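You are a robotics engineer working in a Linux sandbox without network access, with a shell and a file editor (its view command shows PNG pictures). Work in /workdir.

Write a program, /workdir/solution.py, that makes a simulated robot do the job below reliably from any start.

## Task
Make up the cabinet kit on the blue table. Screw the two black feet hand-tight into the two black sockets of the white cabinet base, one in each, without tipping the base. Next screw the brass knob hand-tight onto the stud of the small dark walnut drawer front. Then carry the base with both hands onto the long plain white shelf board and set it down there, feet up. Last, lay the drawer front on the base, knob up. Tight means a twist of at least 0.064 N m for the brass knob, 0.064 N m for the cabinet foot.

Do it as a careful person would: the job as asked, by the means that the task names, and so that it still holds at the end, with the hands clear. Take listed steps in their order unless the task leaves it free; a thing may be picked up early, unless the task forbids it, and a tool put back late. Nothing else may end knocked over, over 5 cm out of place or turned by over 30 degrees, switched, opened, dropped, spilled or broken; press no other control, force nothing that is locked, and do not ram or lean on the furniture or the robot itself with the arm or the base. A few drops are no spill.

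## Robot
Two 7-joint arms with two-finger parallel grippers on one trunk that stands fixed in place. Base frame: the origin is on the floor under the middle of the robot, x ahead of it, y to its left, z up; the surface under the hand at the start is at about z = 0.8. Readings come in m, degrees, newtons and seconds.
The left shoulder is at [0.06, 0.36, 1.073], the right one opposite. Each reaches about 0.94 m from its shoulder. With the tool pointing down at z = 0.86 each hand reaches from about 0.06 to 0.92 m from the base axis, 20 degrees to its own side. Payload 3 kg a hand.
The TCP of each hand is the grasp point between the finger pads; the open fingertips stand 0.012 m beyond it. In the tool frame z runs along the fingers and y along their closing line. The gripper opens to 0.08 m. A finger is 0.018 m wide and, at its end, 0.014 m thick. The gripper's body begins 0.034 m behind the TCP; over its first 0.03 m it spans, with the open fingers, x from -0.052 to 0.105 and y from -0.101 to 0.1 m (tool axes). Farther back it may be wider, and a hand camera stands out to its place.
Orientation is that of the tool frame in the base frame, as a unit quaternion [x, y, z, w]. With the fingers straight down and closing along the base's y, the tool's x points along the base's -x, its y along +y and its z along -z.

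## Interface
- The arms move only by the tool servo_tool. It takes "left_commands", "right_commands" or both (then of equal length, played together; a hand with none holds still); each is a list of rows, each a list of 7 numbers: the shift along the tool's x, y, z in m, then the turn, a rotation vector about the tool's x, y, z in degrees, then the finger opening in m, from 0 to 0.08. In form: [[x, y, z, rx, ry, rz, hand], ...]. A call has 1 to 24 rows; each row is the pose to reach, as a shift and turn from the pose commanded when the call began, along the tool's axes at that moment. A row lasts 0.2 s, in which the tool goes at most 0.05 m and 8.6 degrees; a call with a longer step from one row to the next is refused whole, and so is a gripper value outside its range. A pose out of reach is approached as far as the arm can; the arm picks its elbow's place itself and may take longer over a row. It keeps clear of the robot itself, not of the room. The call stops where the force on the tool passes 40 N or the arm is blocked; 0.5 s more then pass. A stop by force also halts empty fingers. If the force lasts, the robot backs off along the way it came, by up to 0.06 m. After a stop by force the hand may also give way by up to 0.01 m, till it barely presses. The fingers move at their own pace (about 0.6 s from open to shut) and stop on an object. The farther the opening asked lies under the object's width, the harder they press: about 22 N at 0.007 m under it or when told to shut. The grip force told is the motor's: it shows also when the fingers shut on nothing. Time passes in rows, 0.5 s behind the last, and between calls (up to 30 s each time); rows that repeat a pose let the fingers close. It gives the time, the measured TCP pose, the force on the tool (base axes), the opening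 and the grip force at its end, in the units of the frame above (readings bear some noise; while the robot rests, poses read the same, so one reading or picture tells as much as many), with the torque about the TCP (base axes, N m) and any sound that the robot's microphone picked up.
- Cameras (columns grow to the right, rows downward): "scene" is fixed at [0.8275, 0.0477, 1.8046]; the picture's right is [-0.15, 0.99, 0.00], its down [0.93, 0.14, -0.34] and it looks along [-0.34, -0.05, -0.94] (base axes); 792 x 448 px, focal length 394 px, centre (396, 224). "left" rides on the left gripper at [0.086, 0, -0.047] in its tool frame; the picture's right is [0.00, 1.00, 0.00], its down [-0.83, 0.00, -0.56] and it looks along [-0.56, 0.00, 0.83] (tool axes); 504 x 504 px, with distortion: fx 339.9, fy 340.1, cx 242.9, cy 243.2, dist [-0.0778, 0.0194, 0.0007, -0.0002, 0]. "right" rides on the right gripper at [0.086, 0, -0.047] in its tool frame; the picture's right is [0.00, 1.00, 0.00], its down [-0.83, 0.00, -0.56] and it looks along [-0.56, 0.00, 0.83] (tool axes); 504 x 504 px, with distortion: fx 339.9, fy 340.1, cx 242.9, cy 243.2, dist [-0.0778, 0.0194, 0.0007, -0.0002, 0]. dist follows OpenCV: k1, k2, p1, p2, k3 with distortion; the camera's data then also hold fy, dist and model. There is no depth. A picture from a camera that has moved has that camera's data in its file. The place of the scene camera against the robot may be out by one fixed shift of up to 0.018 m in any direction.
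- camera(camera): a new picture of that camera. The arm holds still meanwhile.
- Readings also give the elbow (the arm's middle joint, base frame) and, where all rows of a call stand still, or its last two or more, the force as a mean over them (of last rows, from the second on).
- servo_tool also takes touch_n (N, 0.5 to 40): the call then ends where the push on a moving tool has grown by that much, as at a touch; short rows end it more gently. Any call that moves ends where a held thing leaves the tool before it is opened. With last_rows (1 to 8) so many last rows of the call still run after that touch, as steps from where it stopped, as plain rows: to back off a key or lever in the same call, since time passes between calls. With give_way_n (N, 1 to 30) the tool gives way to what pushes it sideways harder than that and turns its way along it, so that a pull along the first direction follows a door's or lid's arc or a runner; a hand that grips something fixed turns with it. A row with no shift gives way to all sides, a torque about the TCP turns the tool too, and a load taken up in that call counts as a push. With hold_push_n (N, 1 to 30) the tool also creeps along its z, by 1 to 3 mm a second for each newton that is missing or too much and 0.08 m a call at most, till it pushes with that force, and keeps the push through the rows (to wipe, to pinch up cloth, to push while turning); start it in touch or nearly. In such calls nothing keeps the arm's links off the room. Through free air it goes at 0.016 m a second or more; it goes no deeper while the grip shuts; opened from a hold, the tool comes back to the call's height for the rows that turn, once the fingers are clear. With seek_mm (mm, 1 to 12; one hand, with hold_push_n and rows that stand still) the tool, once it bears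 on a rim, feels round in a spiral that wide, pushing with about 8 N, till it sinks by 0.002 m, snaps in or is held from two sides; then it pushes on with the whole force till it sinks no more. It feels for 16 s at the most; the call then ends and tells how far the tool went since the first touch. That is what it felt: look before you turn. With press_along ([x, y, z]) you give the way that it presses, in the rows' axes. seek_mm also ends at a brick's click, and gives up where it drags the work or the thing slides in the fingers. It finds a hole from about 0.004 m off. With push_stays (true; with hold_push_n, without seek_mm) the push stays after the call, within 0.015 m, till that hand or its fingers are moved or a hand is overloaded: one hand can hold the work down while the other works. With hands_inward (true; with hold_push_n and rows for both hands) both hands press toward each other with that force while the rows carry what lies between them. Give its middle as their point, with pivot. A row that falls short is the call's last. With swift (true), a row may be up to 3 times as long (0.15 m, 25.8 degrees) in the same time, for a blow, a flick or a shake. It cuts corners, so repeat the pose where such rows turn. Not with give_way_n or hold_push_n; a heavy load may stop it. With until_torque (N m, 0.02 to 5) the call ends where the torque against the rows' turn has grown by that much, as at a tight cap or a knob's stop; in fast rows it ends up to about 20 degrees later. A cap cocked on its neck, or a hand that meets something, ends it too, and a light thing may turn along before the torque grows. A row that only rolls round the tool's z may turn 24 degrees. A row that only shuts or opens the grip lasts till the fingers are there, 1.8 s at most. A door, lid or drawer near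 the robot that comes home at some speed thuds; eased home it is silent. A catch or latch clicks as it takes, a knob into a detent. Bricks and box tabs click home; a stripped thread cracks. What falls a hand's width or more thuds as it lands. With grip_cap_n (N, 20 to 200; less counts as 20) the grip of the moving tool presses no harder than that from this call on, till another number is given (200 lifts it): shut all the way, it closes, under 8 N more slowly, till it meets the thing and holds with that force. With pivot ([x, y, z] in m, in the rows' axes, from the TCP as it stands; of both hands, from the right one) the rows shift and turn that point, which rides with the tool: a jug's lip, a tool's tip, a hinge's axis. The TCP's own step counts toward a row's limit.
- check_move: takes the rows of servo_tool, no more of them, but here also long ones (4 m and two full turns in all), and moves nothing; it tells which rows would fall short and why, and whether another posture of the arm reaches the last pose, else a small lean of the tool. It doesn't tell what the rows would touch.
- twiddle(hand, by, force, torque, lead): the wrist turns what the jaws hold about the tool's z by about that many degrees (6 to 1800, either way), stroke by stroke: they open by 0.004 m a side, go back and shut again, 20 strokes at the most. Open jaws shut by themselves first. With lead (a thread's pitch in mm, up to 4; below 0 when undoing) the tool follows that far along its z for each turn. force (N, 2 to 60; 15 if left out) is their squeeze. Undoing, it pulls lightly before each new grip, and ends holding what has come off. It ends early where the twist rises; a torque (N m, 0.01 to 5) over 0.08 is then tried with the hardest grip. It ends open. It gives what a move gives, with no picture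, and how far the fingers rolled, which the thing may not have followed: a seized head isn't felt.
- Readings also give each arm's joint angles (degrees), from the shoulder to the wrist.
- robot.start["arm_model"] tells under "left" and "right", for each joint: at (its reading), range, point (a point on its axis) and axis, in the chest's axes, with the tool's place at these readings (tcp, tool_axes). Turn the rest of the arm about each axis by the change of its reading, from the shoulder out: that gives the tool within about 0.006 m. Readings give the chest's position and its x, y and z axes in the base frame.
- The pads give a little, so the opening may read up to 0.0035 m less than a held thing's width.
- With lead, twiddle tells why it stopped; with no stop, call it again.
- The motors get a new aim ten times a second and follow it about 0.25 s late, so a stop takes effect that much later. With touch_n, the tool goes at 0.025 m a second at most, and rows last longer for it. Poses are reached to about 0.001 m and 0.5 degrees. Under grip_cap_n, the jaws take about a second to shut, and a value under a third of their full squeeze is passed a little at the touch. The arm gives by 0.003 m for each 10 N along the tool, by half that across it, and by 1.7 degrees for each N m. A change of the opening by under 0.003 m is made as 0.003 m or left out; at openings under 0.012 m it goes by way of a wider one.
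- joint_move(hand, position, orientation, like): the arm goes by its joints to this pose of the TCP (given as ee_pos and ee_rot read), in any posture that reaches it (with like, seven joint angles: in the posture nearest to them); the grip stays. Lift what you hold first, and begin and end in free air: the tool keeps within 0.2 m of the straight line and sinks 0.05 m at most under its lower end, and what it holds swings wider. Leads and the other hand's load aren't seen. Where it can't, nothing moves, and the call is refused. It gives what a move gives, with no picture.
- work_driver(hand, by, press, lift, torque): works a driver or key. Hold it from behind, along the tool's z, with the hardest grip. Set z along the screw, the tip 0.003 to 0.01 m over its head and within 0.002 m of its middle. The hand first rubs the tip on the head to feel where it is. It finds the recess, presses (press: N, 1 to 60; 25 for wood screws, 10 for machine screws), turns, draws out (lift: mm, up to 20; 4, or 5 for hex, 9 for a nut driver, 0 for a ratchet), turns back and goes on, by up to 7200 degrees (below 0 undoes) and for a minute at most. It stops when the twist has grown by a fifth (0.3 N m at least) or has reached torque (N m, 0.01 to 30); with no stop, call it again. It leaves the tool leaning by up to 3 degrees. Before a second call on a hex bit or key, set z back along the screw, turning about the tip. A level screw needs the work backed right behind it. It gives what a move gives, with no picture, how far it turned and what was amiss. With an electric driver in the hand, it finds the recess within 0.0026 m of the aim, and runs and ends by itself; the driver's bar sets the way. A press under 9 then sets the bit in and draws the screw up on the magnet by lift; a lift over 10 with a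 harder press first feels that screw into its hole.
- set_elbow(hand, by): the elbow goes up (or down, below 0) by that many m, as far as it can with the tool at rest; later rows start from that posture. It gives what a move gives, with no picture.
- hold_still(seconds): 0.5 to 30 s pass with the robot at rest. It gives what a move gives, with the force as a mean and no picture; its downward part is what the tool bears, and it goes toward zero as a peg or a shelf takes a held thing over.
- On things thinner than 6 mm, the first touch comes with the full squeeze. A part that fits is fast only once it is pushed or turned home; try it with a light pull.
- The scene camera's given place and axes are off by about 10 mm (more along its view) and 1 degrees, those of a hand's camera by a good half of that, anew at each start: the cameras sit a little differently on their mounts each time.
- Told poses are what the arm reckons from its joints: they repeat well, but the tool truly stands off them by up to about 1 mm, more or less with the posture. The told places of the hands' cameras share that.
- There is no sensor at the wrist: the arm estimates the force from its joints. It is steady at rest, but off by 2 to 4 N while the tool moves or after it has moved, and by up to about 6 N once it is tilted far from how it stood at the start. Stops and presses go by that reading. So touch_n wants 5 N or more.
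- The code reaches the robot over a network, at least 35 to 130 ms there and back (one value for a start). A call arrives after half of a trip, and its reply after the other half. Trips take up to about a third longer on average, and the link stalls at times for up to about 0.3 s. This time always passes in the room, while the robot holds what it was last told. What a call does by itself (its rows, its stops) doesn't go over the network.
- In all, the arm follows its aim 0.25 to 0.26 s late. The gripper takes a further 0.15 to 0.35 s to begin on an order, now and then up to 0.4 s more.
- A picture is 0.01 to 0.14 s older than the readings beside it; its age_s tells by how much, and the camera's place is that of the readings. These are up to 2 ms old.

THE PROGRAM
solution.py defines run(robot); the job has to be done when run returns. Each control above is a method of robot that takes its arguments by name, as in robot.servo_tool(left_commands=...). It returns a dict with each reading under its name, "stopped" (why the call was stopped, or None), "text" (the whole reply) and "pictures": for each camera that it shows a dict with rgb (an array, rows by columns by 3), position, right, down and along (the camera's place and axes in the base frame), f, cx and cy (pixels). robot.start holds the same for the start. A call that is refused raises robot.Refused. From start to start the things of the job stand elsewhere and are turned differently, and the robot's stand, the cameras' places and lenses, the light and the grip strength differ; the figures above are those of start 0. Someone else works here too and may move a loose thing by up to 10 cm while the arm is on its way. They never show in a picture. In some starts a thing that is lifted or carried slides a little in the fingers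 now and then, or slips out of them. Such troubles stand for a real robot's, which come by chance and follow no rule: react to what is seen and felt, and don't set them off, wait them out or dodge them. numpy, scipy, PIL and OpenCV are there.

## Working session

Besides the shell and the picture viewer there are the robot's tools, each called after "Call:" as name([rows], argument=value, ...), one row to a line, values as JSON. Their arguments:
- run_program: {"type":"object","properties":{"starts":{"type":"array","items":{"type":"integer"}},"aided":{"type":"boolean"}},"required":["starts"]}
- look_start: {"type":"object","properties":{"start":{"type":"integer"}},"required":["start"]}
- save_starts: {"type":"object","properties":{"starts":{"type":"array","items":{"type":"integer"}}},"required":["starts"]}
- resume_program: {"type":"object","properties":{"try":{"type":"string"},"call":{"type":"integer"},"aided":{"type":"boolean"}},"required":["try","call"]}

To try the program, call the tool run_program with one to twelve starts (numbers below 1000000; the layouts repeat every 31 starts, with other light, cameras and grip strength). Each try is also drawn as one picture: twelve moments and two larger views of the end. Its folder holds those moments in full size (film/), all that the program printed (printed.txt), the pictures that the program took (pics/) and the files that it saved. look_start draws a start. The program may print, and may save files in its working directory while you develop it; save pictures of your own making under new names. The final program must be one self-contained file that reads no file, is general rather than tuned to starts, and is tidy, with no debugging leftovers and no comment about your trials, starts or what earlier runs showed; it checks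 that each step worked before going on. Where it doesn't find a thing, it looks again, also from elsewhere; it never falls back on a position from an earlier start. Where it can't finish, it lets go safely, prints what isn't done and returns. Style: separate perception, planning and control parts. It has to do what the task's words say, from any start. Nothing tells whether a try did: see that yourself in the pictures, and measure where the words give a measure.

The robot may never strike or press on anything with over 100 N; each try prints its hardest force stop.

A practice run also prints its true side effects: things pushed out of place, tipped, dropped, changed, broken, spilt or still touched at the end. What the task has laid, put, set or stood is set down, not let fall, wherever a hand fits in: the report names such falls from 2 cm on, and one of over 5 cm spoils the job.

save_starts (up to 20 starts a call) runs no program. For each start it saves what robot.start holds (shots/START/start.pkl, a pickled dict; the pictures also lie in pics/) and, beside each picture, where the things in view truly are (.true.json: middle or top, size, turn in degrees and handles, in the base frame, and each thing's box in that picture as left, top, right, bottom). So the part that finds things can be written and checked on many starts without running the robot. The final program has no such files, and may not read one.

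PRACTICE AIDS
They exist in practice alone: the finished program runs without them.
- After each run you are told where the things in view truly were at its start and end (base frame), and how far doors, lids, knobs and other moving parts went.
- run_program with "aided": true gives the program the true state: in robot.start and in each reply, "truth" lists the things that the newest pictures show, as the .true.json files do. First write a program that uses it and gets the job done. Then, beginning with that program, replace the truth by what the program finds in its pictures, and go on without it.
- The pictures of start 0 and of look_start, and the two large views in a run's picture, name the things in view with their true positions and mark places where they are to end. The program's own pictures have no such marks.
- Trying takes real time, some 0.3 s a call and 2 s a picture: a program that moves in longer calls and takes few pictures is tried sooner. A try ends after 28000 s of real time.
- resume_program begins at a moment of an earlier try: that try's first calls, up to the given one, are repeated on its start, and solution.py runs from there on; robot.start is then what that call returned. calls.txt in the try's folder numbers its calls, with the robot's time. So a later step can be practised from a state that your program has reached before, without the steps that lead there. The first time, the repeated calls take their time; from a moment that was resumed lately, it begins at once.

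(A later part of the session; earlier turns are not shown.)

```bash
cd /workdir && cat src/c_planning.py
```

```text
# =============================================================================
# Planning
# =============================================================================

OPEN = 0.08
DOWN = np.diag([-1.0, 1.0, -1.0])
SIDE = {"left": 1, "right": -1}
SHOULDERS = {hand: np.array([0.06, 0.36 * SIDE[hand], 1.073]) for hand in HANDS}
ROLL_LOW, ROLL_HIGH = -142, 150     # the used range of the wrist, about its middle
FINGERTIP = 0.012                   # beyond the tool point
CARRY_GAP = 0.011                   # under whatever is carried

SPAN = 45                           # boards are moved by at most so many cells each way
SHIFTS = np.dstack([*np.mgrid[-SPAN:SPAN + 1, -SPAN:SPAN + 1], np.zeros([2 * SPAN + 1] * 2)]) * CELL


# --- The arm and the hand ----------------------------------------------------

def tool_pose(point, yaw, lean=(0, 0, 0)):
    """The fingers point down but for the lean; at yaw 0 the camera looks ahead."""
    return Pose(np.array(point, float), turn(lean) @ turn(UP * yaw) @ DOWN)


def wrist_of(points, axis):
    return np.asarray(points) - 0.207 * axis


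def middle_yaw(hand, point):
    """The yaw at which the last joint is in the middle of its range."""
    return heading(point - SHOULDERS[hand]) - 45 * SIDE[hand]


def roll_of(hand, tool):
    yaw = heading(-turn(-lean_of(-tool.axis)) @ tool.R[:, 0])
    return wrap(yaw - middle_yaw(hand, wrist_of(tool.p, tool.axis)))


def state_of(hand, tool, joint_roll=0.0):
    """Place, yaw and lean in one row; the yaw on the winding nearest to the last joint's roll."""
    roll = joint_roll + wrap(roll_of(hand, tool) - joint_roll)
    yaw = middle_yaw(hand, wrist_of(tool.p, tool.axis)) + roll
    return np.hstack([tool.p, yaw, lean_of(-tool.axis)])


def pose_of(state):
    return tool_pose(state[:3], state[3], state[4:])


def states_between(first, last, shift, angle):
    """Even steps of at most this shift and angle, without the first state."""
    change = last - first
    steps = max(np.linalg.norm(change[:3]) / shift,
                (abs(change[3]) + np.linalg.norm(change[4:])) / angle)
    return np.linspace(first, last, int(steps) + 2)[1:]


def spare_reach(hand, points, axis=-UP):
    """How far tool points lie inside the arm's reach, between folded and stretched."""
    wrist = wrist_of(points, axis) - SHOULDERS[hand]
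    along = np.sum(wrist * axis, axis=-1)
    across = np.sqrt(np.sum(wrist ** 2, axis=-1) - along ** 2)
    span = np.hypot(across - 0.088, along)
    return np.minimum(0.705 - span, span - 0.24)


def reaches(hand, tool):
    return spare_reach(hand, tool.p, tool.axis) > 0 and ROLL_LOW < roll_of(hand, tool) < ROLL_HIGH


def fingertips(opening):
    ys = [side * (opening / 2 + y) for side in (-1, 1) for y in (0, 0.014)]
    return np.array(list(product((-0.009, 0.009), ys, [FINGERTIP])))


def hand_points(opening):
    """Points on the underside of the hand, in the tool frame."""
    fingers = product((-0.011, 0.011), (-opening / 2 - 0.026, opening / 2 + 0.026), [-0.025])
    body = product((-0.028, 0.028), np.linspace(-0.102, 0.102, 13), (-0.034, -0.1))
    camera = product(np.linspace(0.04, 0.105, 5), (-0.016, 0.016), [-0.03])
    box = product([-0.052], (-0.016, 0.016), (-0.04, -0.08))
    return np.array([*fingertips(opening), *fingers, *body, *camera, *box])


def clears(heights, points):
    return bool(np.all(points[:, 2] > heights[map_index(points)]))


class Surroundings:
    """A map of heights with its things widened by a few margins."""

    def __init__(self, heights):
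        self.widened = [grown(heights, cells) for cells in (1, 3, 5)]

    def freedom(self, points):
        """How many of the margins the points keep: 0 if they would touch something."""
        return sum(clears(heights, points) for heights in self.widened)


def shortfall(value, wanted):
    return np.maximum(wanted - value, 0)


def cheapest(options):
    """The plan of the (cost, plan) pair that costs least; None if there is none."""
    return min(options, key=lambda option: option[0], default=(None, None))[1]


# --- Looking -----------------------------------------------------------------

def stations(places):
    """Pairs of tool poses, from the left hand's (x, y, z, yaw, pitch) and its mirror image."""
    return [{hand: tool_pose((x, side * y - 0.02, z), side * yaw, pitch * direction(side * yaw + 90))
             for hand, side in SIDE.items()} for x, y, z, yaw, pitch in places]


SURVEY = stations([(0.5, 0.22, 1.22, 0, 34), (0.67, 0.22, 1.16, 0, 18), (0.68, 0.26, 1.15, -90, 20)])
SECOND_SURVEY = stations([(0.74, 0.2, 1.08, -50, 5), (0.62, 0.4, 1.15, 10, 10),
                          (0.48, 0.22, 1.12, -100, 10)])
PARKED, = stations([(0.5, 0.42, 1.08, 0, 0)])


# --- Taking, carrying and setting down with one hand --------------------------

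APPROACH = 0.055        # the hand stops this far short of a grasp, to look


def head_grasps(hand, part, pose):
    """Tool poses that hold a part's head along its axis, those with the longest stroke first."""
    head = part.head_of(pose)
    return [tool_pose(head, middle_yaw(hand, head) + roll, lean_of(pose.axis))
            for roll in range(ROLL_HIGH - 5, ROLL_LOW, -10)]


def grasp_freedom(around, hand, part, grasp):
    if not (reaches(hand, grasp) and reaches(hand, grasp.shifted(-APPROACH * grasp.axis))):
        return 0
    return around.freedom(grasp.apply(hand_points(part.opening)))


def plan_grasp(scene, part, pose):
    """How the part's own hand takes it from straight above; None if it can't."""
    if pose.tilt > 1:
        return None
    around = Surroundings(scene.relief(pose))
    options = [(-grasp_freedom(around, part.hand, part, grasp), grasp)
               for grasp in head_grasps(part.hand, part, pose)]
    return cheapest(option for option in options if option[0] < 0)


def leaning_grasps(part, pose):
    """Tool poses that close across a level diameter of the head, leaning about that diameter."""
    yaws = range(0, 360, 20) if pose.tilt < 1 else heading(pose.axis) + np.array([0, 180])
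    for yaw, lean in product(yaws, range(-50, 51, 5)):
        grasp = tool_pose(part.head_of(pose), yaw, lean * direction(yaw + 90))
        floor = pose.apply(vertices_of(part.shape))[:, 2].min() + 0.004
        yield grasp.shifted(UP * shortfall(grasp.apply(fingertips(0))[:, 2].min(), floor))


def free_spots(scene, part, pose):
    """Places on the bare table where a part is easily taken again, the best first."""
    spots = MAP_XY[::6, ::6].reshape(-1, 2)
    spots = np.column_stack([spots, np.full(len(spots), TABLE_Z)])
    room = room_map(scene.relief(pose))[map_index(spots)]
    reach = spare_reach(part.hand, spots + UP * part.head)
    cost = apart(spots, pose.p) + 3 * shortfall(room, 0.09) + 3 * shortfall(reach, 0.07)
    return [spots[k] for k in np.argsort(cost) if room[k] > 0.04 and reach[k] > 0.03][:12]


def plan_standing_up(scene, part, pose):
    """How to stand a part that lies or is out of reach on a free spot: (hand, grasp, release)."""
    around, options = Surroundings(scene.relief(pose)), []
    left_over = lean_of(pose.axis) * min(part.righting / max(pose.tilt, 1e-6), 1)
    righted = turn(left_over - lean_of(pose.axis)) @ pose.R
    lift = -(vertices_of(part.shape) @ righted[2]).min()
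    grasps = [(hand, grasp, freedom) for hand, grasp in product(HANDS, leaning_grasps(part, pose))
              if (freedom := grasp_freedom(around, hand, part, grasp))]
    for spot in free_spots(scene, part, pose):
        for (hand, grasp, freedom), spin in product(grasps, range(-180, 180, 20)):
            release = Pose(spot + UP * lift, turn(UP * spin) @ righted) @ pose.inverse() @ grasp
            leans = [180 - grasp.tilt, 180 - release.tilt]
            if leans[1] < 60 and (later := grasp_freedom(around, hand, part, release)):
                rolls = np.array([roll_of(hand, grasp), roll_of(hand, release)])
                cost = (max(leans) - 8 * (freedom + later) + 0.08 * np.ptp(rolls)
                        + shortfall(115, np.abs(rolls)).sum() + 10 * (hand != part.hand))
                options.append((cost, (hand, grasp, release)))
        if options:
            return cheapest(options)
    return None


def plan_route(heights, hand, start, goal, load, facing=0.0):
    """Tool poses from over start to over goal that keep a load just clear of all that it passes.

    load holds the points of the hand and of what it carries, in the tool frame. The route is
    straight or bends once, on a circle round the goal; one of the bends tried lies toward facing.
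    """
    heights, options = grown(heights, 2), []
    first, last = state_of(hand, start), state_of(hand, goal)
    bends = [np.hstack([goal.p + radius * direction(facing + angle), end[3:]]) for radius, angle, end
             in product((0.08, 0.15, 0.22, 0.3), range(0, 360, 20), (first, last))]
    for bend in [(first + last) / 2] + bends:
        states = np.vstack([first, states_between(first, bend, 0.014, 7),
                            states_between(bend, last, 0.014, 7)])
        rotations = turn(states[:, 4:]) @ turn(states[:, 3:4] * UP) @ DOWN
        points = states[:, None, :3] + load @ rotations.transpose(0, 2, 1)
        states[:, 2] += (heights[map_index(points)] - points[..., 2]).max(axis=1) + CARRY_GAP
        states[:, 2] = ndimage.maximum_filter1d(states[:, 2], 5)
        reach = spare_reach(hand, states[:, :3], rotations[:, :, 2])
        cost = states[:, 2].max() + 0.0004 * len(states) + shortfall(reach, 0).sum()
        options.append((cost, states))
    return [pose_of(state) for state in cheapest(options)]


def load_of(shape, held, opening):
    return np.vstack([hand_points(opening)] + [held.apply(piece.points[::3]) for piece in shape])


def plan_laying(scene, held=None):
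    """How to lay the drawer front between the feet, across their line: (hand, grasp, release).

    With held, a hand and the front's pose in it, only the release is chosen.
    """
    front, base = scene.poses[FRONT], scene.poses[BASE]
    around, options = Surroundings(scene.relief(front)), []
    knob = scene.seat(FRONT, 0)
    grasps = ([(held[0], front @ held[1].inverse())] if held else
              [(hand, grasp) for hand in HANDS for grasp in head_grasps(hand, KNOB, knob)])
    for (hand, grasp), across in product(grasps, (-90, 90)):
        release = base @ Pose(UP * BASE_SIZE[2], turn(UP * across)) @ front.inverse() @ grasp
        freedom = 1 if held else grasp_freedom(around, hand, KNOB, grasp)
        if freedom and reaches(hand, release):
            past_feet = abs(abs(wrap(release.yaw - base.yaw, 180)) - 40)
            rolling = abs(roll_of(hand, release) - roll_of(hand, grasp))
            cramped = shortfall(spare_reach(hand, release.p), 0.04)
            if past_feet < 12:
                options.append((past_feet - 8 * freedom + 0.03 * rolling + 300 * cramped,
                                (hand, grasp, release)))
    return cheapest(options)


# --- Carrying the base with both hands ----------------------------------------

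CORNER_ANGLE = 55       # between the base's length and the way that a hand faces its corner
CORNER_HEIGHT = 0.017   # of the tool points over the base's underside
CORNER_PLAY = 0.008     # between fingers and base while the hands come down
DIAGONALS = (1, -1)


def corner_grips(base, diagonal, play=CORNER_PLAY):
    """The tool poses in which the open fingers straddle two opposite corners of the base."""
    outward = direction(CORNER_ANGLE)
    corner = BASE_SIZE / 2 - OPEN / 2 * outward[[1, 0, 2]] + 0.009 * outward + play
    corner = at_height(corner, CORNER_HEIGHT) * [1, diagonal, 1]
    grip = tool_pose(corner, 180 + diagonal * CORNER_ANGLE)
    grips = [base @ grip, base @ grip.turned(UP * 180, np.zeros(3))]
    return dict(zip(HANDS, sorted(grips, key=lambda tool: -tool.p[1])))


def plan_shelf_place(shelf, diagonal):
    """Where on the shelf both arms can best put the base: (spare reach, level pose)."""
    options = []
    lengthwise = level_pose(shelf.p, shelf.p[2] + SHELF_SIZE[2], shelf.yaw)
    for along, across, spin in product(np.arange(-0.1, 0.101, 0.01), np.arange(-0.04, 0.041, 0.01),
                                       (-8, 0, 8)):
        place = lengthwise @ Pose(np.array([along, across, 0]), turn(UP * spin))
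        if SHELF.inset(shelf, BASE.rim(place)).min() > 0.009:
            reach = min(spare_reach(hand, tool.p) for hand, tool in corner_grips(place, diagonal).items())
            cost = 8 * shortfall(reach, 0.04) + abs(along) + 3 * abs(across) + 0.01 * abs(spin)
            options.append((cost, (reach, place)))
    return cheapest(options)


def corner_slack(room, base, diagonal, shifts):
    """How much reach and finger room a corner grip has to spare, with the base shifted."""
    slacks = []
    for hand, tool in corner_grips(base, diagonal).items():
        tips = tool.apply(fingertips(OPEN)) + shifts[..., None, :]
        slacks += [spare_reach(hand, tool.p + shifts), 2 * (room[map_index(tips)].min(axis=-1) - CELL)]
    return np.min(slacks, axis=0)


def plan_carry(scene):
    """Which corners to take the base by, and where to put it: (diagonal, pose)."""
    base, options = scene.poses[BASE], []
    room = room_around(scene, BASE)
    for diagonal in DIAGONALS:
        reach, place = plan_shelf_place(scene.poses[SHELF], diagonal)
        slack = corner_slack(room, base, diagonal, np.zeros(3))
        cost = 20 * shortfall(min(slack, reach), 0) + shortfall(slack, 0.02) + shortfall(reach, 0.04)
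        options.append((cost + 0.05 * apart(place.p, scene.poses[SHELF].p), (diagonal, place)))
    return cheapest(options)


# --- Bringing a board to where it can be worked on -----------------------------

WANTED_SLACK = 0.03


def room_map(heights, floor=TABLE_Z):
    """Each cell's distance from what stands higher than the floor; negative inside it."""
    taken = heights > floor + 0.005
    return CELL * (ndimage.distance_transform_edt(~taken) - ndimage.distance_transform_edt(taken))


def room_around(scene, board):
    """The room map for a board; loose parts that rest on it go with it."""
    pose = scene.poses[board]
    riders = [loose for poses in scene.loose.values() for loose in poses
              if board.inset(pose, loose.p) > 0]
    return room_map(scene.relief(pose, *riders, under=pose.p[2] + 0.04), pose.p[2])


def room_by_shift(room, points):
    """The least room at a set of points, for each of the SHIFTS."""
    padded, size = np.pad(room, SPAN), 2 * SPAN + 1
    return np.min([padded[i:i + size, j:j + size] for i, j in zip(*map_index(points))], axis=0)


def slack_by_shift(scene, board, pose, room):
    """For each of the SHIFTS, the margin by which the work still due on a board can be done there."""
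    slacks = []
    if scene.free_seats(board):
        part = board.part
        heads = [pose.apply(board.seats[seat] + UP * part.head) + SHIFTS
                 for seat in scene.free_seats(board)]
        slacks.append(np.max([spare_reach(part.hand, head) for head in heads], axis=0) - 0.012)
        if board is FRONT:
            slacks += [apart(heads[0], foot) - 0.148 for foot in scene.poses[BASE].apply(SOCKETS)]
    if board is BASE and scene.fitted[BASE]:
        slacks.append(np.max([corner_slack(room, pose, diagonal, SHIFTS) for diagonal in DIAGONALS
                              if abs(wrap(pose.yaw - scene.poses[SHELF].yaw, 180)) < 45]
                             + [np.full(SHIFTS.shape[:2], -0.1)], axis=0))
    return np.min(slacks, axis=0)


def is_workable(scene, board):
    return slack_by_shift(scene, board, scene.poses[board], room_around(scene, board))[SPAN, SPAN] > 0


def end_cost(scene, board, pose, room):
    slack = slack_by_shift(scene, board, pose, room)
    return (2000 * shortfall(slack, 0.008) + 200 * shortfall(slack, WANTED_SLACK)
            + 100 * shortfall(room_by_shift(room, board.rim(pose)), 0.035))


def plan_drag(scene, board):
    """The straight shift that best brings a board to where it is workable: (cost, shift)."""
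    pose, room = scene.poses[board], room_around(scene, board)
    rim_room = room_by_shift(room, board.rim(pose))
    cost = end_cost(scene, board, pose, room) + 20 * np.linalg.norm(SHIFTS, axis=-1)
    for share in np.linspace(0.05, 1, 20):
        on_the_way = sample(rim_room, SPAN + share * SHIFTS[..., 1::-1] / CELL)
        cost += (shortfall(on_the_way, min(rim_room[SPAN, SPAN], 0.016)) / 0.008) ** 2
    return cost.min(), SHIFTS.reshape(-1, 3)[cost.argmin()]


def plan_press(scene, board, shift):
    """How shut fingertips bear on a board to drag it by a shift: (hand, tool pose)."""
    pose, options = scene.poses[board], []
    around, way = Surroundings(scene.relief()), direction(heading(shift))
    middle = pose.apply(UP * board.size[2])
    spots = [middle + ahead * way for ahead in (0.025, 0.05, 0.08)]
    for hand, spot, lean, roll in product(HANDS, spots, (12, 20, 28, 36), (0, 90, -90)):
        outward = heading(spot - SHOULDERS[hand])
        tool = tool_pose(np.zeros(3), outward + roll, lean * direction(outward - 90))
        tips = tool.apply(fingertips(0))
        tool = tool.shifted(spot - tips[tips[:, 2] < tips[:, 2].min() + 1e-4].mean(axis=0))
        points = tool.apply(hand_points(0)) + UP * 0.002
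        freedom = around.freedom(points)
        if (freedom and board.inset(pose, spot) > 0.015
                and reaches(hand, tool) and reaches(hand, tool.shifted(shift))):
            cramped = shortfall(spare_reach(hand, tool.p, tool.axis), 0.03)
            options.append((lean - 5 * freedom + 500 * cramped + 0.1 * abs(roll), (hand, tool)))
    return cheapest(options)


def plan_swing(scene, seat):
    """How to swing the base to where it is workable by a fitted foot: (cost, poses of the base).

    Every step turns the base clockwise and shifts it by one cell at most, so that the twist on
    the foot always tightens it.
    """
    start, room = scene.poses[BASE], room_around(scene, BASE)
    costs = np.full(SHIFTS.shape[:2], 1e9)
    costs[SPAN, SPAN] = 0
    moves = np.array(list(product((0, -1, 1), repeat=2)))
    layers, options = [], []
    for angle in range(3, 200, 3):
        pose = start.turned(-UP * angle, start.p)
        arrivals = np.array([np.roll(costs, move, (0, 1)) + 0.03 * np.abs(move).sum() for move in moves])
        reach = spare_reach(FOOT.hand, pose.apply(SOCKETS[seat] + UP * FOOT.head) + SHIFTS)
        costs = (arrivals.min(axis=0) + 0.05 + (shortfall(reach, 0.01) / 0.004) ** 2
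                 + (shortfall(room_by_shift(room, BASE.rim(pose)), 0.02) / 0.012) ** 2)
        costs[[0, -1]] = costs[:, [0, -1]] = 1e9
        layers.append((pose, arrivals.argmin(axis=0)))
        askew = abs(wrap(pose.yaw - scene.poses[SHELF].yaw, 180))
        if askew < 38:
            total = costs + end_cost(scene, BASE, pose, room) + 0.04 * askew
            options.append((total.min(), len(layers), np.unravel_index(total.argmin(), total.shape)))
    cost, count, cell = min(options)
    poses = []
    for pose, came_by in reversed(layers[:count]):
        poses.insert(0, pose.shifted(SHIFTS[cell]))
        cell = tuple(cell - moves[came_by[cell]])
    return cost, poses
```

```bash
cd /workdir && cat src/d_control.py; cat dev/build.sh dev/rec.py dev/x1.py
```

```text
# =============================================================================
# Control
# =============================================================================

class Arms:
    """The robot's controls, spoken to in poses of the base frame."""

    ROWS, ROW_SHIFT, ROW_TURN = 24, 0.042, 7.8
    SAFE_Z = 0.97       # a tool at this height passes over everything on the table

    def __init__(self, robot):
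        self.robot = robot
        self.readings = dict(robot.start)
        self.opening = {hand: OPEN for hand in HANDS}
        self.cameras = {hand: Camera() for hand in HANDS}

    def tool(self, hand):
        rotation = Rotation.from_quat(self.readings[f"{hand}_ee_rot"]).as_matrix()
        return Pose(np.array(self.readings[f"{hand}_ee_pos"]), rotation)

    def width(self, hand):
        return self.readings[f"{hand}_gripper_width"]

    def force(self, hand):
        return np.array(self.readings[f"{hand}_ft_force"])

    def twist(self, hand):
        return self.readings[f"{hand}_wrist_torque"][2]

    def roll(self, hand):
        """How far the last joint stands anticlockwise from the middle of its range."""
        middle = np.mean(self.robot.start["arm_model"][hand]["range"][6])
        return SIDE[hand] * (self.readings[f"{hand}_joint angles"][6] - middle)

    def look(self, hand):
        picture = self.robot.camera(camera=hand)["pictures"][hand]
        return View(picture, self.cameras[hand], self.tool(hand), self.width(hand))

    def servo(self, rows, **options):
        """Play rows of (shift, turn) in each hand's axes; returns why they were stopped, or None."""
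        commands = {f"{hand}_commands": [[*map(float, row), self.opening[hand]] for row in own]
                    for hand, own in rows.items()}
        try:
            self.readings.update(self.robot.servo_tool(**commands, **options))
        except self.robot.Refused as refusal:
            raise Setback(f"a move was refused: {refusal}") from refusal
        return self.readings["stopped"]

    def grip(self, hand, opening):
        self.opening[hand] = float(opening)
        self.servo({hand: np.zeros((1, 6))})

    def rows_to(self, hand, poses):
        back = self.tool(hand).inverse()
        return [difference(back @ pose, Pose(np.zeros(3))) for pose in poses]

    def path(self, hand, goals, step):
        """Poses a row apart, in straight lines through the goals and within the wrist's range."""
        tool = self.tool(hand)
        last, poses = np.hstack([tool.p, *yaw_and_lean(hand, tool, self.roll(hand))]), []
        for goal in goals:
            change = np.hstack([goal.p, *yaw_and_lean(hand, goal)]) - last
            count = int(max(np.linalg.norm(change[:3]) / step,
                            (abs(change[3]) + np.linalg.norm(change[4:])) / self.ROW_TURN)) + 1
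            states = np.linspace(last, last + change, count + 1)[1:]
            poses += [tool_pose(state[:3], state[3], state[4:]) for state in states]
            last = states[-1]
        return poses

    def follow(self, goals, step=ROW_SHIFT, **options):
        """Take each hand through its goals; returns why that was stopped, or None."""
        paths = {hand: self.path(hand, own, step) for hand, own in goals.items()}
        length = max(map(len, paths.values()))
        paths = {hand: path + path[-1:] * (length - len(path)) for hand, path in paths.items()}
        for first in range(0, length, self.ROWS):
            stopped = self.servo({hand: self.rows_to(hand, path[first:first + self.ROWS])
                                  for hand, path in paths.items()}, **options)
            if stopped:
                return stopped
        return None

    def move_all(self, goals, step=ROW_SHIFT, **options):
        """Like follow, but the hands have to arrive."""
        stopped = self.follow(goals, step, **options)
        if stopped:
            raise Setback(stopped)
        for hand, own in goals.items():
            miss = difference(self.tool(hand), own[-1])
            if np.linalg.norm(miss[:3]) > 0.006 or np.linalg.norm(miss[3:]) > 3:
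                raise Setback(f"the {hand} hand fell short of its goal")

    def move(self, hand, *goals, step=ROW_SHIFT, **options):
        self.move_all({hand: goals}, step, **options)

    def travel(self, goals):
        """Take empty hands to their goals by way of the free air above the table."""
        routes = {}
        for hand, goal in goals.items():
            ends = [pose.at(max(pose.p[2], self.SAFE_Z)) for pose in (self.tool(hand), goal)]
            routes[hand] = [*ends, goal]
        self.move_all(routes)

    def touch(self, hand, goal):
        """Go slowly toward the goal; returns whether something was met on the way."""
        stopped = self.follow({hand: [goal]}, 0.002, touch_n=6)
        if stopped and "left the tool" in stopped:
            raise Setback(stopped)
        return bool(stopped)
#!/bin/bash
# usage: build.sh [dev tails...]
cd /workdir; cat src/[a-e]_*.py "$@" > solution.py; python3 -m py_compile solution.py && wc -l solution.py; rm -rf __pycache__


import pickle
np.set_printoptions(precision=4, suppress=True, linewidth=200)
SHOTS = []
def _look(self, hand):
    r = self.robot.camera(camera=hand)
    picture = r["pictures"][hand]
    SHOTS.append({**{k: v for k, v in self.readings.items() if k.startswith(hand) or k == 'time'}, 'truth': r.get('truth', []),
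                  'pictures': {hand: {**picture, 'rgb': cv2.imencode('.png', np.asarray(picture['rgb']))[1]}}})
    if 'truth' in r: self.readings['truth'] = r['truth']
    return View(picture, self.cameras[hand], self.tool(hand), self.width(hand))
Arms.look = _look
def dump(): pickle.dump(SHOTS, open('shots.pkl', 'wb'))
def true(arms, name): return [t for t in arms.readings.get('truth', []) if name in t['name']]
def run(robot):
    a=Arms(robot)
    try:
        T={}
        for (x,y,z,yaw,pitch,w) in ((0.5,0.22,1.22,0,34,0.05),(0.68,0.22,1.16,0,18,0.08),(0.68,0.26,1.15,-90,20,0.08)):
            a.opening={h:w for h in HANDS}
            a.travel({h:tool_pose((x,SIDE[h]*y-0.02,z),SIDE[h]*yaw,pitch*direction(SIDE[h]*yaw+90)) for h in HANDS})
            for h in HANDS:
                v=a.look(h); print(h,v.told.p,a.cameras[h].placed,a.cameras[h].mount.p,a.width(h),a.roll(h),a.readings[h+'_joint angles'])
                for n in ('knob','foot','drawer'):
                    if true(a,n): T[n]=np.array(min(true(a,n),key=lambda t:t['centre'][0])['centre'])
        park={h:tool_pose((0.45,0.45*SIDE[h],1.08),0) for h in HANDS}
        for h,n,z in (('left','knob',0.85),('right','foot',0.90)):
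            p=at_height(T[n],z)
            for k,w in enumerate((0.08,0.06,0.04,0.08)):
                a.opening[h]=w; g=tool_pose(p,middle_yaw(h,p)-135+90*k)
                if k==0: a.travel({**park,h:g})
                a.move(h,g); a.move(h,g); v=a.look(h); print(h,v.told.p,a.width(h),a.roll(h))
    finally: dump()
```

```bash
cd /workdir && cat dev/lib0.py dev/exp3.py dev/exp5.py
```

```text
import numpy as np, cv2, pickle
from scipy.spatial.transform import Rotation as Rot
DOWN = np.diag([-1.0, 1.0, -1.0])
def Rz(d): return Rot.from_euler('z', d, degrees=True).as_matrix()
def Ry(d): return Rot.from_euler('y', d, degrees=True).as_matrix()
def Rx(d): return Rot.from_euler('x', d, degrees=True).as_matrix()
def ori(yaw=0, pitch=0, roll=0): return Rz(yaw) @ DOWN @ Ry(pitch) @ Rx(roll)
class Bot:
    def __init__(s, robot):
        s.r = robot; s.last = robot.start; s.open = {h: min(0.08,robot.start[h+'_gripper_width']) if robot.start[h+'_grip_force']<1 else 0.0 for h in ('left','right')}; s.n=0; s.shots=[]
    def pose(s, h):
        return np.array(s.last[h+'_ee_pos']), Rot.from_quat(s.last[h+'_ee_rot']).as_matrix()
    def call(s, name, **kw):
        r = getattr(s.r, name)(**kw)
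        if 'left_ee_pos' in r: s.last = r
        return r
    def rep(s, h, tag=''):
        r=s.last
        print(tag, 't',r['time'], h, r[h+'_ee_pos'], np.round(Rot.from_matrix(s.pose(h)[1]@DOWN.T).as_euler('xyz',degrees=True),1), 'F', r[h+'_ft_force'], 'T', r[h+'_wrist_torque'], 'w', r[h+'_gripper_width'], 'g', r[h+'_grip_force'], 'stop', r['stopped'])
    def rows(s, h, p, R, w, n, a0=0, a1=1):
        p0, R0 = s.pose(h)
        d = R0.T @ (np.array(p) - p0); rv = Rot.from_matrix(R0.T @ R).as_rotvec(degrees=True)
        return [[*(d*a), *(rv*a), w] for a in np.linspace(a0, a1, n+1)[1:]]
    def move(s, step=0.04, ang=8, hold=0, **goals):
        kw = {k: goals.pop(k) for k in list(goals) if k not in ('left','right')}
        for h,g in goals.items():
            if len(g)>2: s.open[h]=g[2]
        while True:
            n = 1
            for h, g in goals.items():
                p0, R0 = s.pose(h)
                n = max(n, int(np.ceil(np.linalg.norm(np.array(g[0])-p0)/step)), int(np.ceil(np.degrees(Rot.from_matrix(R0.T@g[1]).magnitude())/ang)))
            m = min(n, 24-hold)
            cmd={}
            for h,g in goals.items():
                rows=s.rows(h,g[0],g[1],s.open[h],m,0,m/n)
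                cmd[h+'_commands']=[[float(v) for v in r] for r in rows+[rows[-1]]*hold]
            r = s.call('servo_tool', **cmd, **kw)
            if m == n or r['stopped']: return r
    def pic(s, c):
        r = s.call('camera', camera=c)
        s.shots.append(r)
        return r['pictures'][c]
    def dump(s):
        pickle.dump(s.shots, open('shots.pkl','wb'))
def tr(r,*names):
    print('   T',' | '.join(f"{t['name'].split()[-1]} {t['centre']} {t.get('yaw')} {t.get('tilt')} {t.get('foot_top_z')}" for t in r.get('truth',[]) if any(n in t['name'] for n in names)))
def extra(r):
    x=[l for l in r['text'].split('\n') if not l.startswith(('left_','right_','chest','time','left joints','right joints','stopped'))]
    if x: print('   X',x)
def true(r,name):
    return [t for t in r['truth'] if name in t['name']]
SH={'left':np.array([0.06,0.36]),'right':np.array([0.06,-0.36])}
def az(h,p): d=np.array(p[:2])-SH[h]; return np.degrees(np.arctan2(d[1],d[0]))
def wrap(a,per=360): return (a+per/2)%per-per/2
class Lost(Exception): pass
def run(robot):
    b=Bot(robot)
    try: job(b)
    except Lost as e:
        print('LOST',e); h=e.args[0]; p,R=b.pose(h); b.call('hold_still',seconds=1.5); tr(b.last,'foot','knob','drawer','base')
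        b.move(**{h:(p+[0,0,0.08],R,0.08)}); b.pic(h); b.move(**{h:(p+[0,0,0.1],Rz(50)@R,0.08)}); b.pic(h)
    finally: b.dump()
def job(b):
    def mv(**k):
        r=b.move(**k)
        if r['stopped']:
            if 'left the tool' in r['stopped']: raise Lost('right' if 'right hand' in r['stopped'] else 'left')
            if 'touch_n' not in k: print('STOP',r['stopped'])
        return r
    def T(n): return true(b.last,n)
    def yaw(h):
        y=Rot.from_matrix(b.pose(h)[1]@DOWN.T).as_euler('xyz',degrees=True)[2]
        e=az(h,b.pose(h)[0])+b.last[h+'_joint angles'][6]*(1 if h=='left' else -1)
        return e+wrap(y-e)
    def go(h,rows,**k): return b.call('servo_tool',**{h+'_commands':[[float(v) for v in r] for r in rows]},**k)
    def roll(h,a,st,**k):
        n=int(np.ceil(abs(a)/st)); return go(h,[[0,0,0,0,0,-a*i/n,b.open[h]] for i in range(1,n+1)],**k)
    def grip(h,w): b.open[h]=w; return go(h,[[0,0,0,0,0,0,w]])
    def view(h,t,y,dist,pitch):
        R=ori(y,pitch); c=np.array(t)-R@np.array([-0.64,0,0.77])*dist
        return (c-R@np.array([0.086,0,-0.047]),R)
    def screw(h,part,board,pitch,w,push,start_yaw):
        p0=b.pose(h)[0]; a=az(h,p0); lo,hi=(a-100,a+190) if h=='right' else (a-190,a+100)
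        done=0
        def st(tag):
            t=min(T(part),key=lambda t:np.linalg.norm(np.array(t['centre'][:2])-p0[:2])); d=T(board)[0]; r=b.last
            print(tag,round(done),'board',d['yaw'],'rel',(d['yaw']-t['yaw'])%360,t['foot_top_z'][0],'z',r[h+'_ee_pos'][2],'F',r[h+'_ft_force'],'Tz',r[h+'_wrist_torque'][2],'w',r[h+'_gripper_width'],(r['stopped'] or '')[20:70]); extra(r)
        st('start')
        while done<525:
            if done:
                go(h,[[0,0,-0.002,0,0,0,0]]); grip(h,w); roll(h,hi-yaw(h),22)
                p,R=b.pose(h); mv(**{h:([p0[0],p0[1],p0[2]-pitch*done/360],ori(hi))}); grip(h,0)
            s=min(yaw(h)-lo,526-done); roll(h,-s,15,hold_push_n=5); done+=s; st('run')
        for i in range(3):
            roll(h,-10,3,hold_push_n=push); done+=10; st('end')
        b.pic(h)
        go(h,[[0,0,-0.0003*push,0,0,0,0]])

    B=T('base')[0]; c=np.array(B['centre']); y=wrap(B['yaw']-90,180); u=Rz(y)@[0,1,0]; tilt=-10
    def hands(d,z): return dict(left=([*(c+u*d)[:2],z],ori(y-90,tilt)),right=([*(c-u*d)[:2],z],ori(y+90,tilt)))
    def rep(tag):
        r=b.last; print(tag,r['time'],'gap',round(np.linalg.norm(b.pose('left')[0]-b.pose('right')[0]),4),'z',r['left_ee_pos'][2],r['right_ee_pos'][2],r['left_ft_force'],r['right_ft_force'],r['stopped']); extra(r); tr(r,'base')
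    def both(steps,**k):
        m=(b.pose('left')[0]+b.pose('right')[0])/2; cmd={}
        for h in ('left','right'):
            R=b.pose(h)[1]; cmd[h+'_commands']=[[float(v) for v in (*(R.T@d),*(R.T@[0,0,a]),b.open[h])] for d,a in steps]
        p,R=b.pose('right')
        return b.call('servo_tool',**cmd,pivot=[float(v) for v in R.T@(m-p)],**k)

    def rep(tag):
        r=b.last; B=T('base')[0]; print(tag,r['time'],'gap',round(np.linalg.norm(b.pose('left')[0]-b.pose('right')[0]),4),'z',r['left_ee_pos'][2],r['right_ee_pos'][2],r['left_ft_force'],r['right_ft_force'],B['centre'],B['yaw'],B['foot_top_z'],[(B['yaw']-f['yaw'])%360 for f in T('foot')],r['stopped'])
    v=np.zeros(3)
    def hands(back,z,tilt=0,ang=55,w=0.08):
        B=T('base')[0]; c=np.array(B['centre']); Y=wrap(B['yaw']-90,180)+90; a=np.radians(ang); n=np.array([np.cos(a),np.sin(a),0])
        q=np.array([0.15-w/2*np.sin(a),0.1-w/2*np.cos(a),0])+n*0.009+back*np.array([1,1,0])
        return dict(left=([*(c+Rz(Y)@q)[:2],z],ori(Y+ang-180,tilt),w),right=([*(c-Rz(Y)@q)[:2],z],ori(Y+ang,tilt),w))
    mv(**hands(0.008,0.94)); b.pic('left'); b.pic('right'); mv(**hands(0.008,0.85),step=0.02)
    for F,tilt in ((8,0),(14,0),(14,-5),(14,3)):
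        print('==',F,tilt)
        mv(**hands(0.008,0.818,tilt),step=0.01,hold=1); mv(**hands(0.003,0.818,tilt),step=0.003); rep('near')
        both([([0,0,0],0)]*8,hold_push_n=F,hands_inward=True); rep('press')
        both([([0,0,0.003*i],0) for i in range(1,5)]); rep('lift')
        both([([0,0,-0.0025*i],0) for i in range(1,5)])
    mv(**hands(0.008,0.818),step=0.01,hold=1); mv(**hands(0.003,0.818),step=0.003)
    P=dict(hold_push_n=24,hands_inward=True)
    both([([0,0,0],0)]*8,**P); rep('press'); b.pic('left')
    both([([0,0,0.005*i],0) for i in range(1,8)],**P); rep('lift'); b.pic('left'); b.pic('right')
    if T('base')[0]['foot_top_z'][0]<0.822: return
    S=T('shelf')[0]; m=(b.pose('left')[0]+b.pose('right')[0])/2; a=wrap(S['yaw']-B['yaw'],180); d=np.array(S['centre'])+Rz(a)@v-m; d[2]=0
    f=(1-np.cos(np.linspace(0,np.pi,21)[1:]))/2
    both([(d*t,a*t) for t in f],**P); rep('carried'); b.pic('left'); b.pic('right')
    both([([0,0,-0.002*i],0) for i in range(1,11)],**P); rep('lowered')
    g={}
    for h in ('left','right'):
        p,R=b.pose(h); o=R[:,0].copy(); o[2]=0; g[h]=(p+o*0.02+[0,0,0.002],R)
    mv(**g,step=0.004); rep('released')
    mv(**{h:(g[h][0]+[0,0,0.15],g[h][1]) for h in g}); rep('up'); b.pic('left'); b.pic('right'); print(b.last['left_joint angles'],b.last['right_joint angles'])
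    mv(right=([0.45,-0.45,1.08],ori()))
    D=T('drawer')[0]; c=np.array(D['centre']); y0=-60
    mv(left=([c[0],c[1],0.98],ori(y0))); mv(left=([c[0],c[1],0.89],ori(y0),0.055)); b.pic('left'); mv(left=([c[0],c[1],0.838],ori(y0)),step=0.015); grip('left',0)
    mv(left=([c[0],c[1],0.85],ori(y0)),step=0.01); mv(left=([0.72,0.15,0.85],ori(y0)),step=0.02); mv(left=([0.72,0.15,0.838],ori(y0)),step=0.004)
    def t(a,F):
        d0=T('drawer')[0]['yaw']; r=roll('left',a,3,**({'hold_push_n':F} if F else {})); d=T('drawer')[0]['yaw']
        print('turn',a,'F',F,r['left_ft_force'][2],'Tz',r['left_wrist_torque'][2],'drawer',wrap(d-d0),'rel',(d-T('knob')[0]['yaw'])%360); extra(r)
    for F in (0,2,4,7,12):
        if F: go('left',[[0,0,0,0,0,0,0]]*4,hold_push_n=F)
        t(10,F)
    t(40,12); go('left',[[0,0,-0.0065,0,0,0,0]]); t(-70,0)
    for F in (0,2,4,7,12,20,28):
        if F: go('left',[[0,0,0,0,0,0,0]]*4,hold_push_n=F)
        t(-10,F)
SH={'left':np.array([0.06,0.36]),'right':np.array([0.06,-0.36])}
def az(h,p): d=np.array(p[:2])-SH[h]; return np.degrees(np.arctan2(d[1],d[0]))
def wrap(a,per=360): return (a+per/2)%per-per/2
class Lost(Exception): pass
def run(robot):
    b=Bot(robot)
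    try: job(b)
    except Lost as e:
        print('LOST',e); h=e.args[0]; p,R=b.pose(h); b.call('hold_still',seconds=1.5); tr(b.last,'foot','knob','drawer','base')
        b.move(**{h:(p+[0,0,0.08],R,0.08)}); b.pic(h); b.move(**{h:(p+[0,0,0.1],Rz(50)@R,0.08)}); b.pic(h)
    finally: b.dump()
def job(b):
    def mv(**k):
        r=b.move(**k)
        if r['stopped']:
            if 'left the tool' in r['stopped']: raise Lost('right' if 'right hand' in r['stopped'] else 'left')
            if 'touch_n' not in k: print('STOP',r['stopped'])
        return r
    def T(n): return true(b.last,n)
    def yaw(h):
        y=Rot.from_matrix(b.pose(h)[1]@DOWN.T).as_euler('xyz',degrees=True)[2]
        e=az(h,b.pose(h)[0])+b.last[h+'_joint angles'][6]*(1 if h=='left' else -1)
        return e+wrap(y-e)
    def go(h,rows,**k): return b.call('servo_tool',**{h+'_commands':[[float(v) for v in r] for r in rows]},**k)
    def roll(h,a,st,**k):
        n=int(np.ceil(abs(a)/st)); return go(h,[[0,0,0,0,0,-a*i/n,b.open[h]] for i in range(1,n+1)],**k)
    def grip(h,w): b.open[h]=w; return go(h,[[0,0,0,0,0,0,w]])
    def view(h,t,y,dist,pitch):
        R=ori(y,pitch); c=np.array(t)-R@np.array([-0.64,0,0.77])*dist
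        return (c-R@np.array([0.086,0,-0.047]),R)
    def screw(h,part,board,pitch,w,push,start_yaw):
        p0=b.pose(h)[0]; a=az(h,p0); lo,hi=(a-100,a+190) if h=='right' else (a-190,a+100)
        done=0
        def st(tag):
            t=min(T(part),key=lambda t:np.linalg.norm(np.array(t['centre'][:2])-p0[:2])); d=T(board)[0]; r=b.last
            print(tag,round(done),'board',d['yaw'],'rel',(d['yaw']-t['yaw'])%360,t['foot_top_z'][0],'z',r[h+'_ee_pos'][2],'F',r[h+'_ft_force'],'Tz',r[h+'_wrist_torque'][2],'w',r[h+'_gripper_width'],(r['stopped'] or '')[20:70]); extra(r)
        st('start')
        while done<525:
            if done:
                go(h,[[0,0,-0.002,0,0,0,0]]); grip(h,w); roll(h,hi-yaw(h),22)
                p,R=b.pose(h); mv(**{h:([p0[0],p0[1],p0[2]-pitch*done/360],ori(hi))}); grip(h,0)
            s=min(yaw(h)-lo,526-done); roll(h,-s,15,hold_push_n=5); done+=s; st('run')
        for i in range(3):
            roll(h,-10,3,hold_push_n=push); done+=10; st('end')
        b.pic(h)
        go(h,[[0,0,-0.0003*push,0,0,0,0]])

    B=T('base')[0]; c=np.array(B['centre']); y=wrap(B['yaw']-90,180); u=Rz(y)@[0,1,0]; tilt=-10
    def hands(d,z): return dict(left=([*(c+u*d)[:2],z],ori(y-90,tilt)),right=([*(c-u*d)[:2],z],ori(y+90,tilt)))
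    def rep(tag):
        r=b.last; print(tag,r['time'],'gap',round(np.linalg.norm(b.pose('left')[0]-b.pose('right')[0]),4),'z',r['left_ee_pos'][2],r['right_ee_pos'][2],r['left_ft_force'],r['right_ft_force'],r['stopped']); extra(r); tr(r,'base')
    def both(steps,**k):
        m=(b.pose('left')[0]+b.pose('right')[0])/2; cmd={}
        for h in ('left','right'):
            R=b.pose(h)[1]; cmd[h+'_commands']=[[float(v) for v in (*(R.T@d),*(R.T@[0,0,a]),b.open[h])] for d,a in steps]
        p,R=b.pose('right')
        return b.call('servo_tool',**cmd,pivot=[float(v) for v in R.T@(m-p)],**k)

    def rep(tag):
        r=b.last; B=T('base')[0]; print(tag,r['time'],'gap',round(np.linalg.norm(b.pose('left')[0]-b.pose('right')[0]),4),'z',r['left_ee_pos'][2],r['right_ee_pos'][2],r['left_ft_force'],r['right_ft_force'],B['centre'],B['yaw'],B['foot_top_z'],[(B['yaw']-f['yaw'])%360 for f in T('foot')],r['stopped'])
    v=np.zeros(3)
    def hands(back,z,tilt=0,ang=55,w=0.08):
        B=T('base')[0]; c=np.array(B['centre']); Y=wrap(B['yaw']-90,180)+90; a=np.radians(ang); n=np.array([np.cos(a),np.sin(a),0])
        q=np.array([0.15-w/2*np.sin(a),0.1-w/2*np.cos(a),0])+n*0.009+back*np.array([1,1,0])
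        return dict(left=([*(c+Rz(Y)@q)[:2],z],ori(Y+ang-180,tilt),w),right=([*(c-Rz(Y)@q)[:2],z],ori(Y+ang,tilt),w))
    P=dict(hold_push_n=24,hands_inward=True); b.open={'left':0.08,'right':0.08}; b.rep('left'); b.rep('right')
    S=T('shelf')[0]; m=(b.pose('left')[0]+b.pose('right')[0])/2; a=wrap(S['yaw']-B['yaw'],180); d=np.array(S['centre'])-m; d[2]=0
    for i in range(8):
        both([(d*t/24,a*t/24) for t in (1,2,3)],**P); rep('c')
        print('    ',[np.round(Rot.from_matrix(b.pose(h)[1]@DOWN.T).as_euler('xyz',degrees=True),1).tolist() for h in ('left','right')],b.last['left_gripper_width'],b.last['right_gripper_width'],b.last['left_joint angles'])
```

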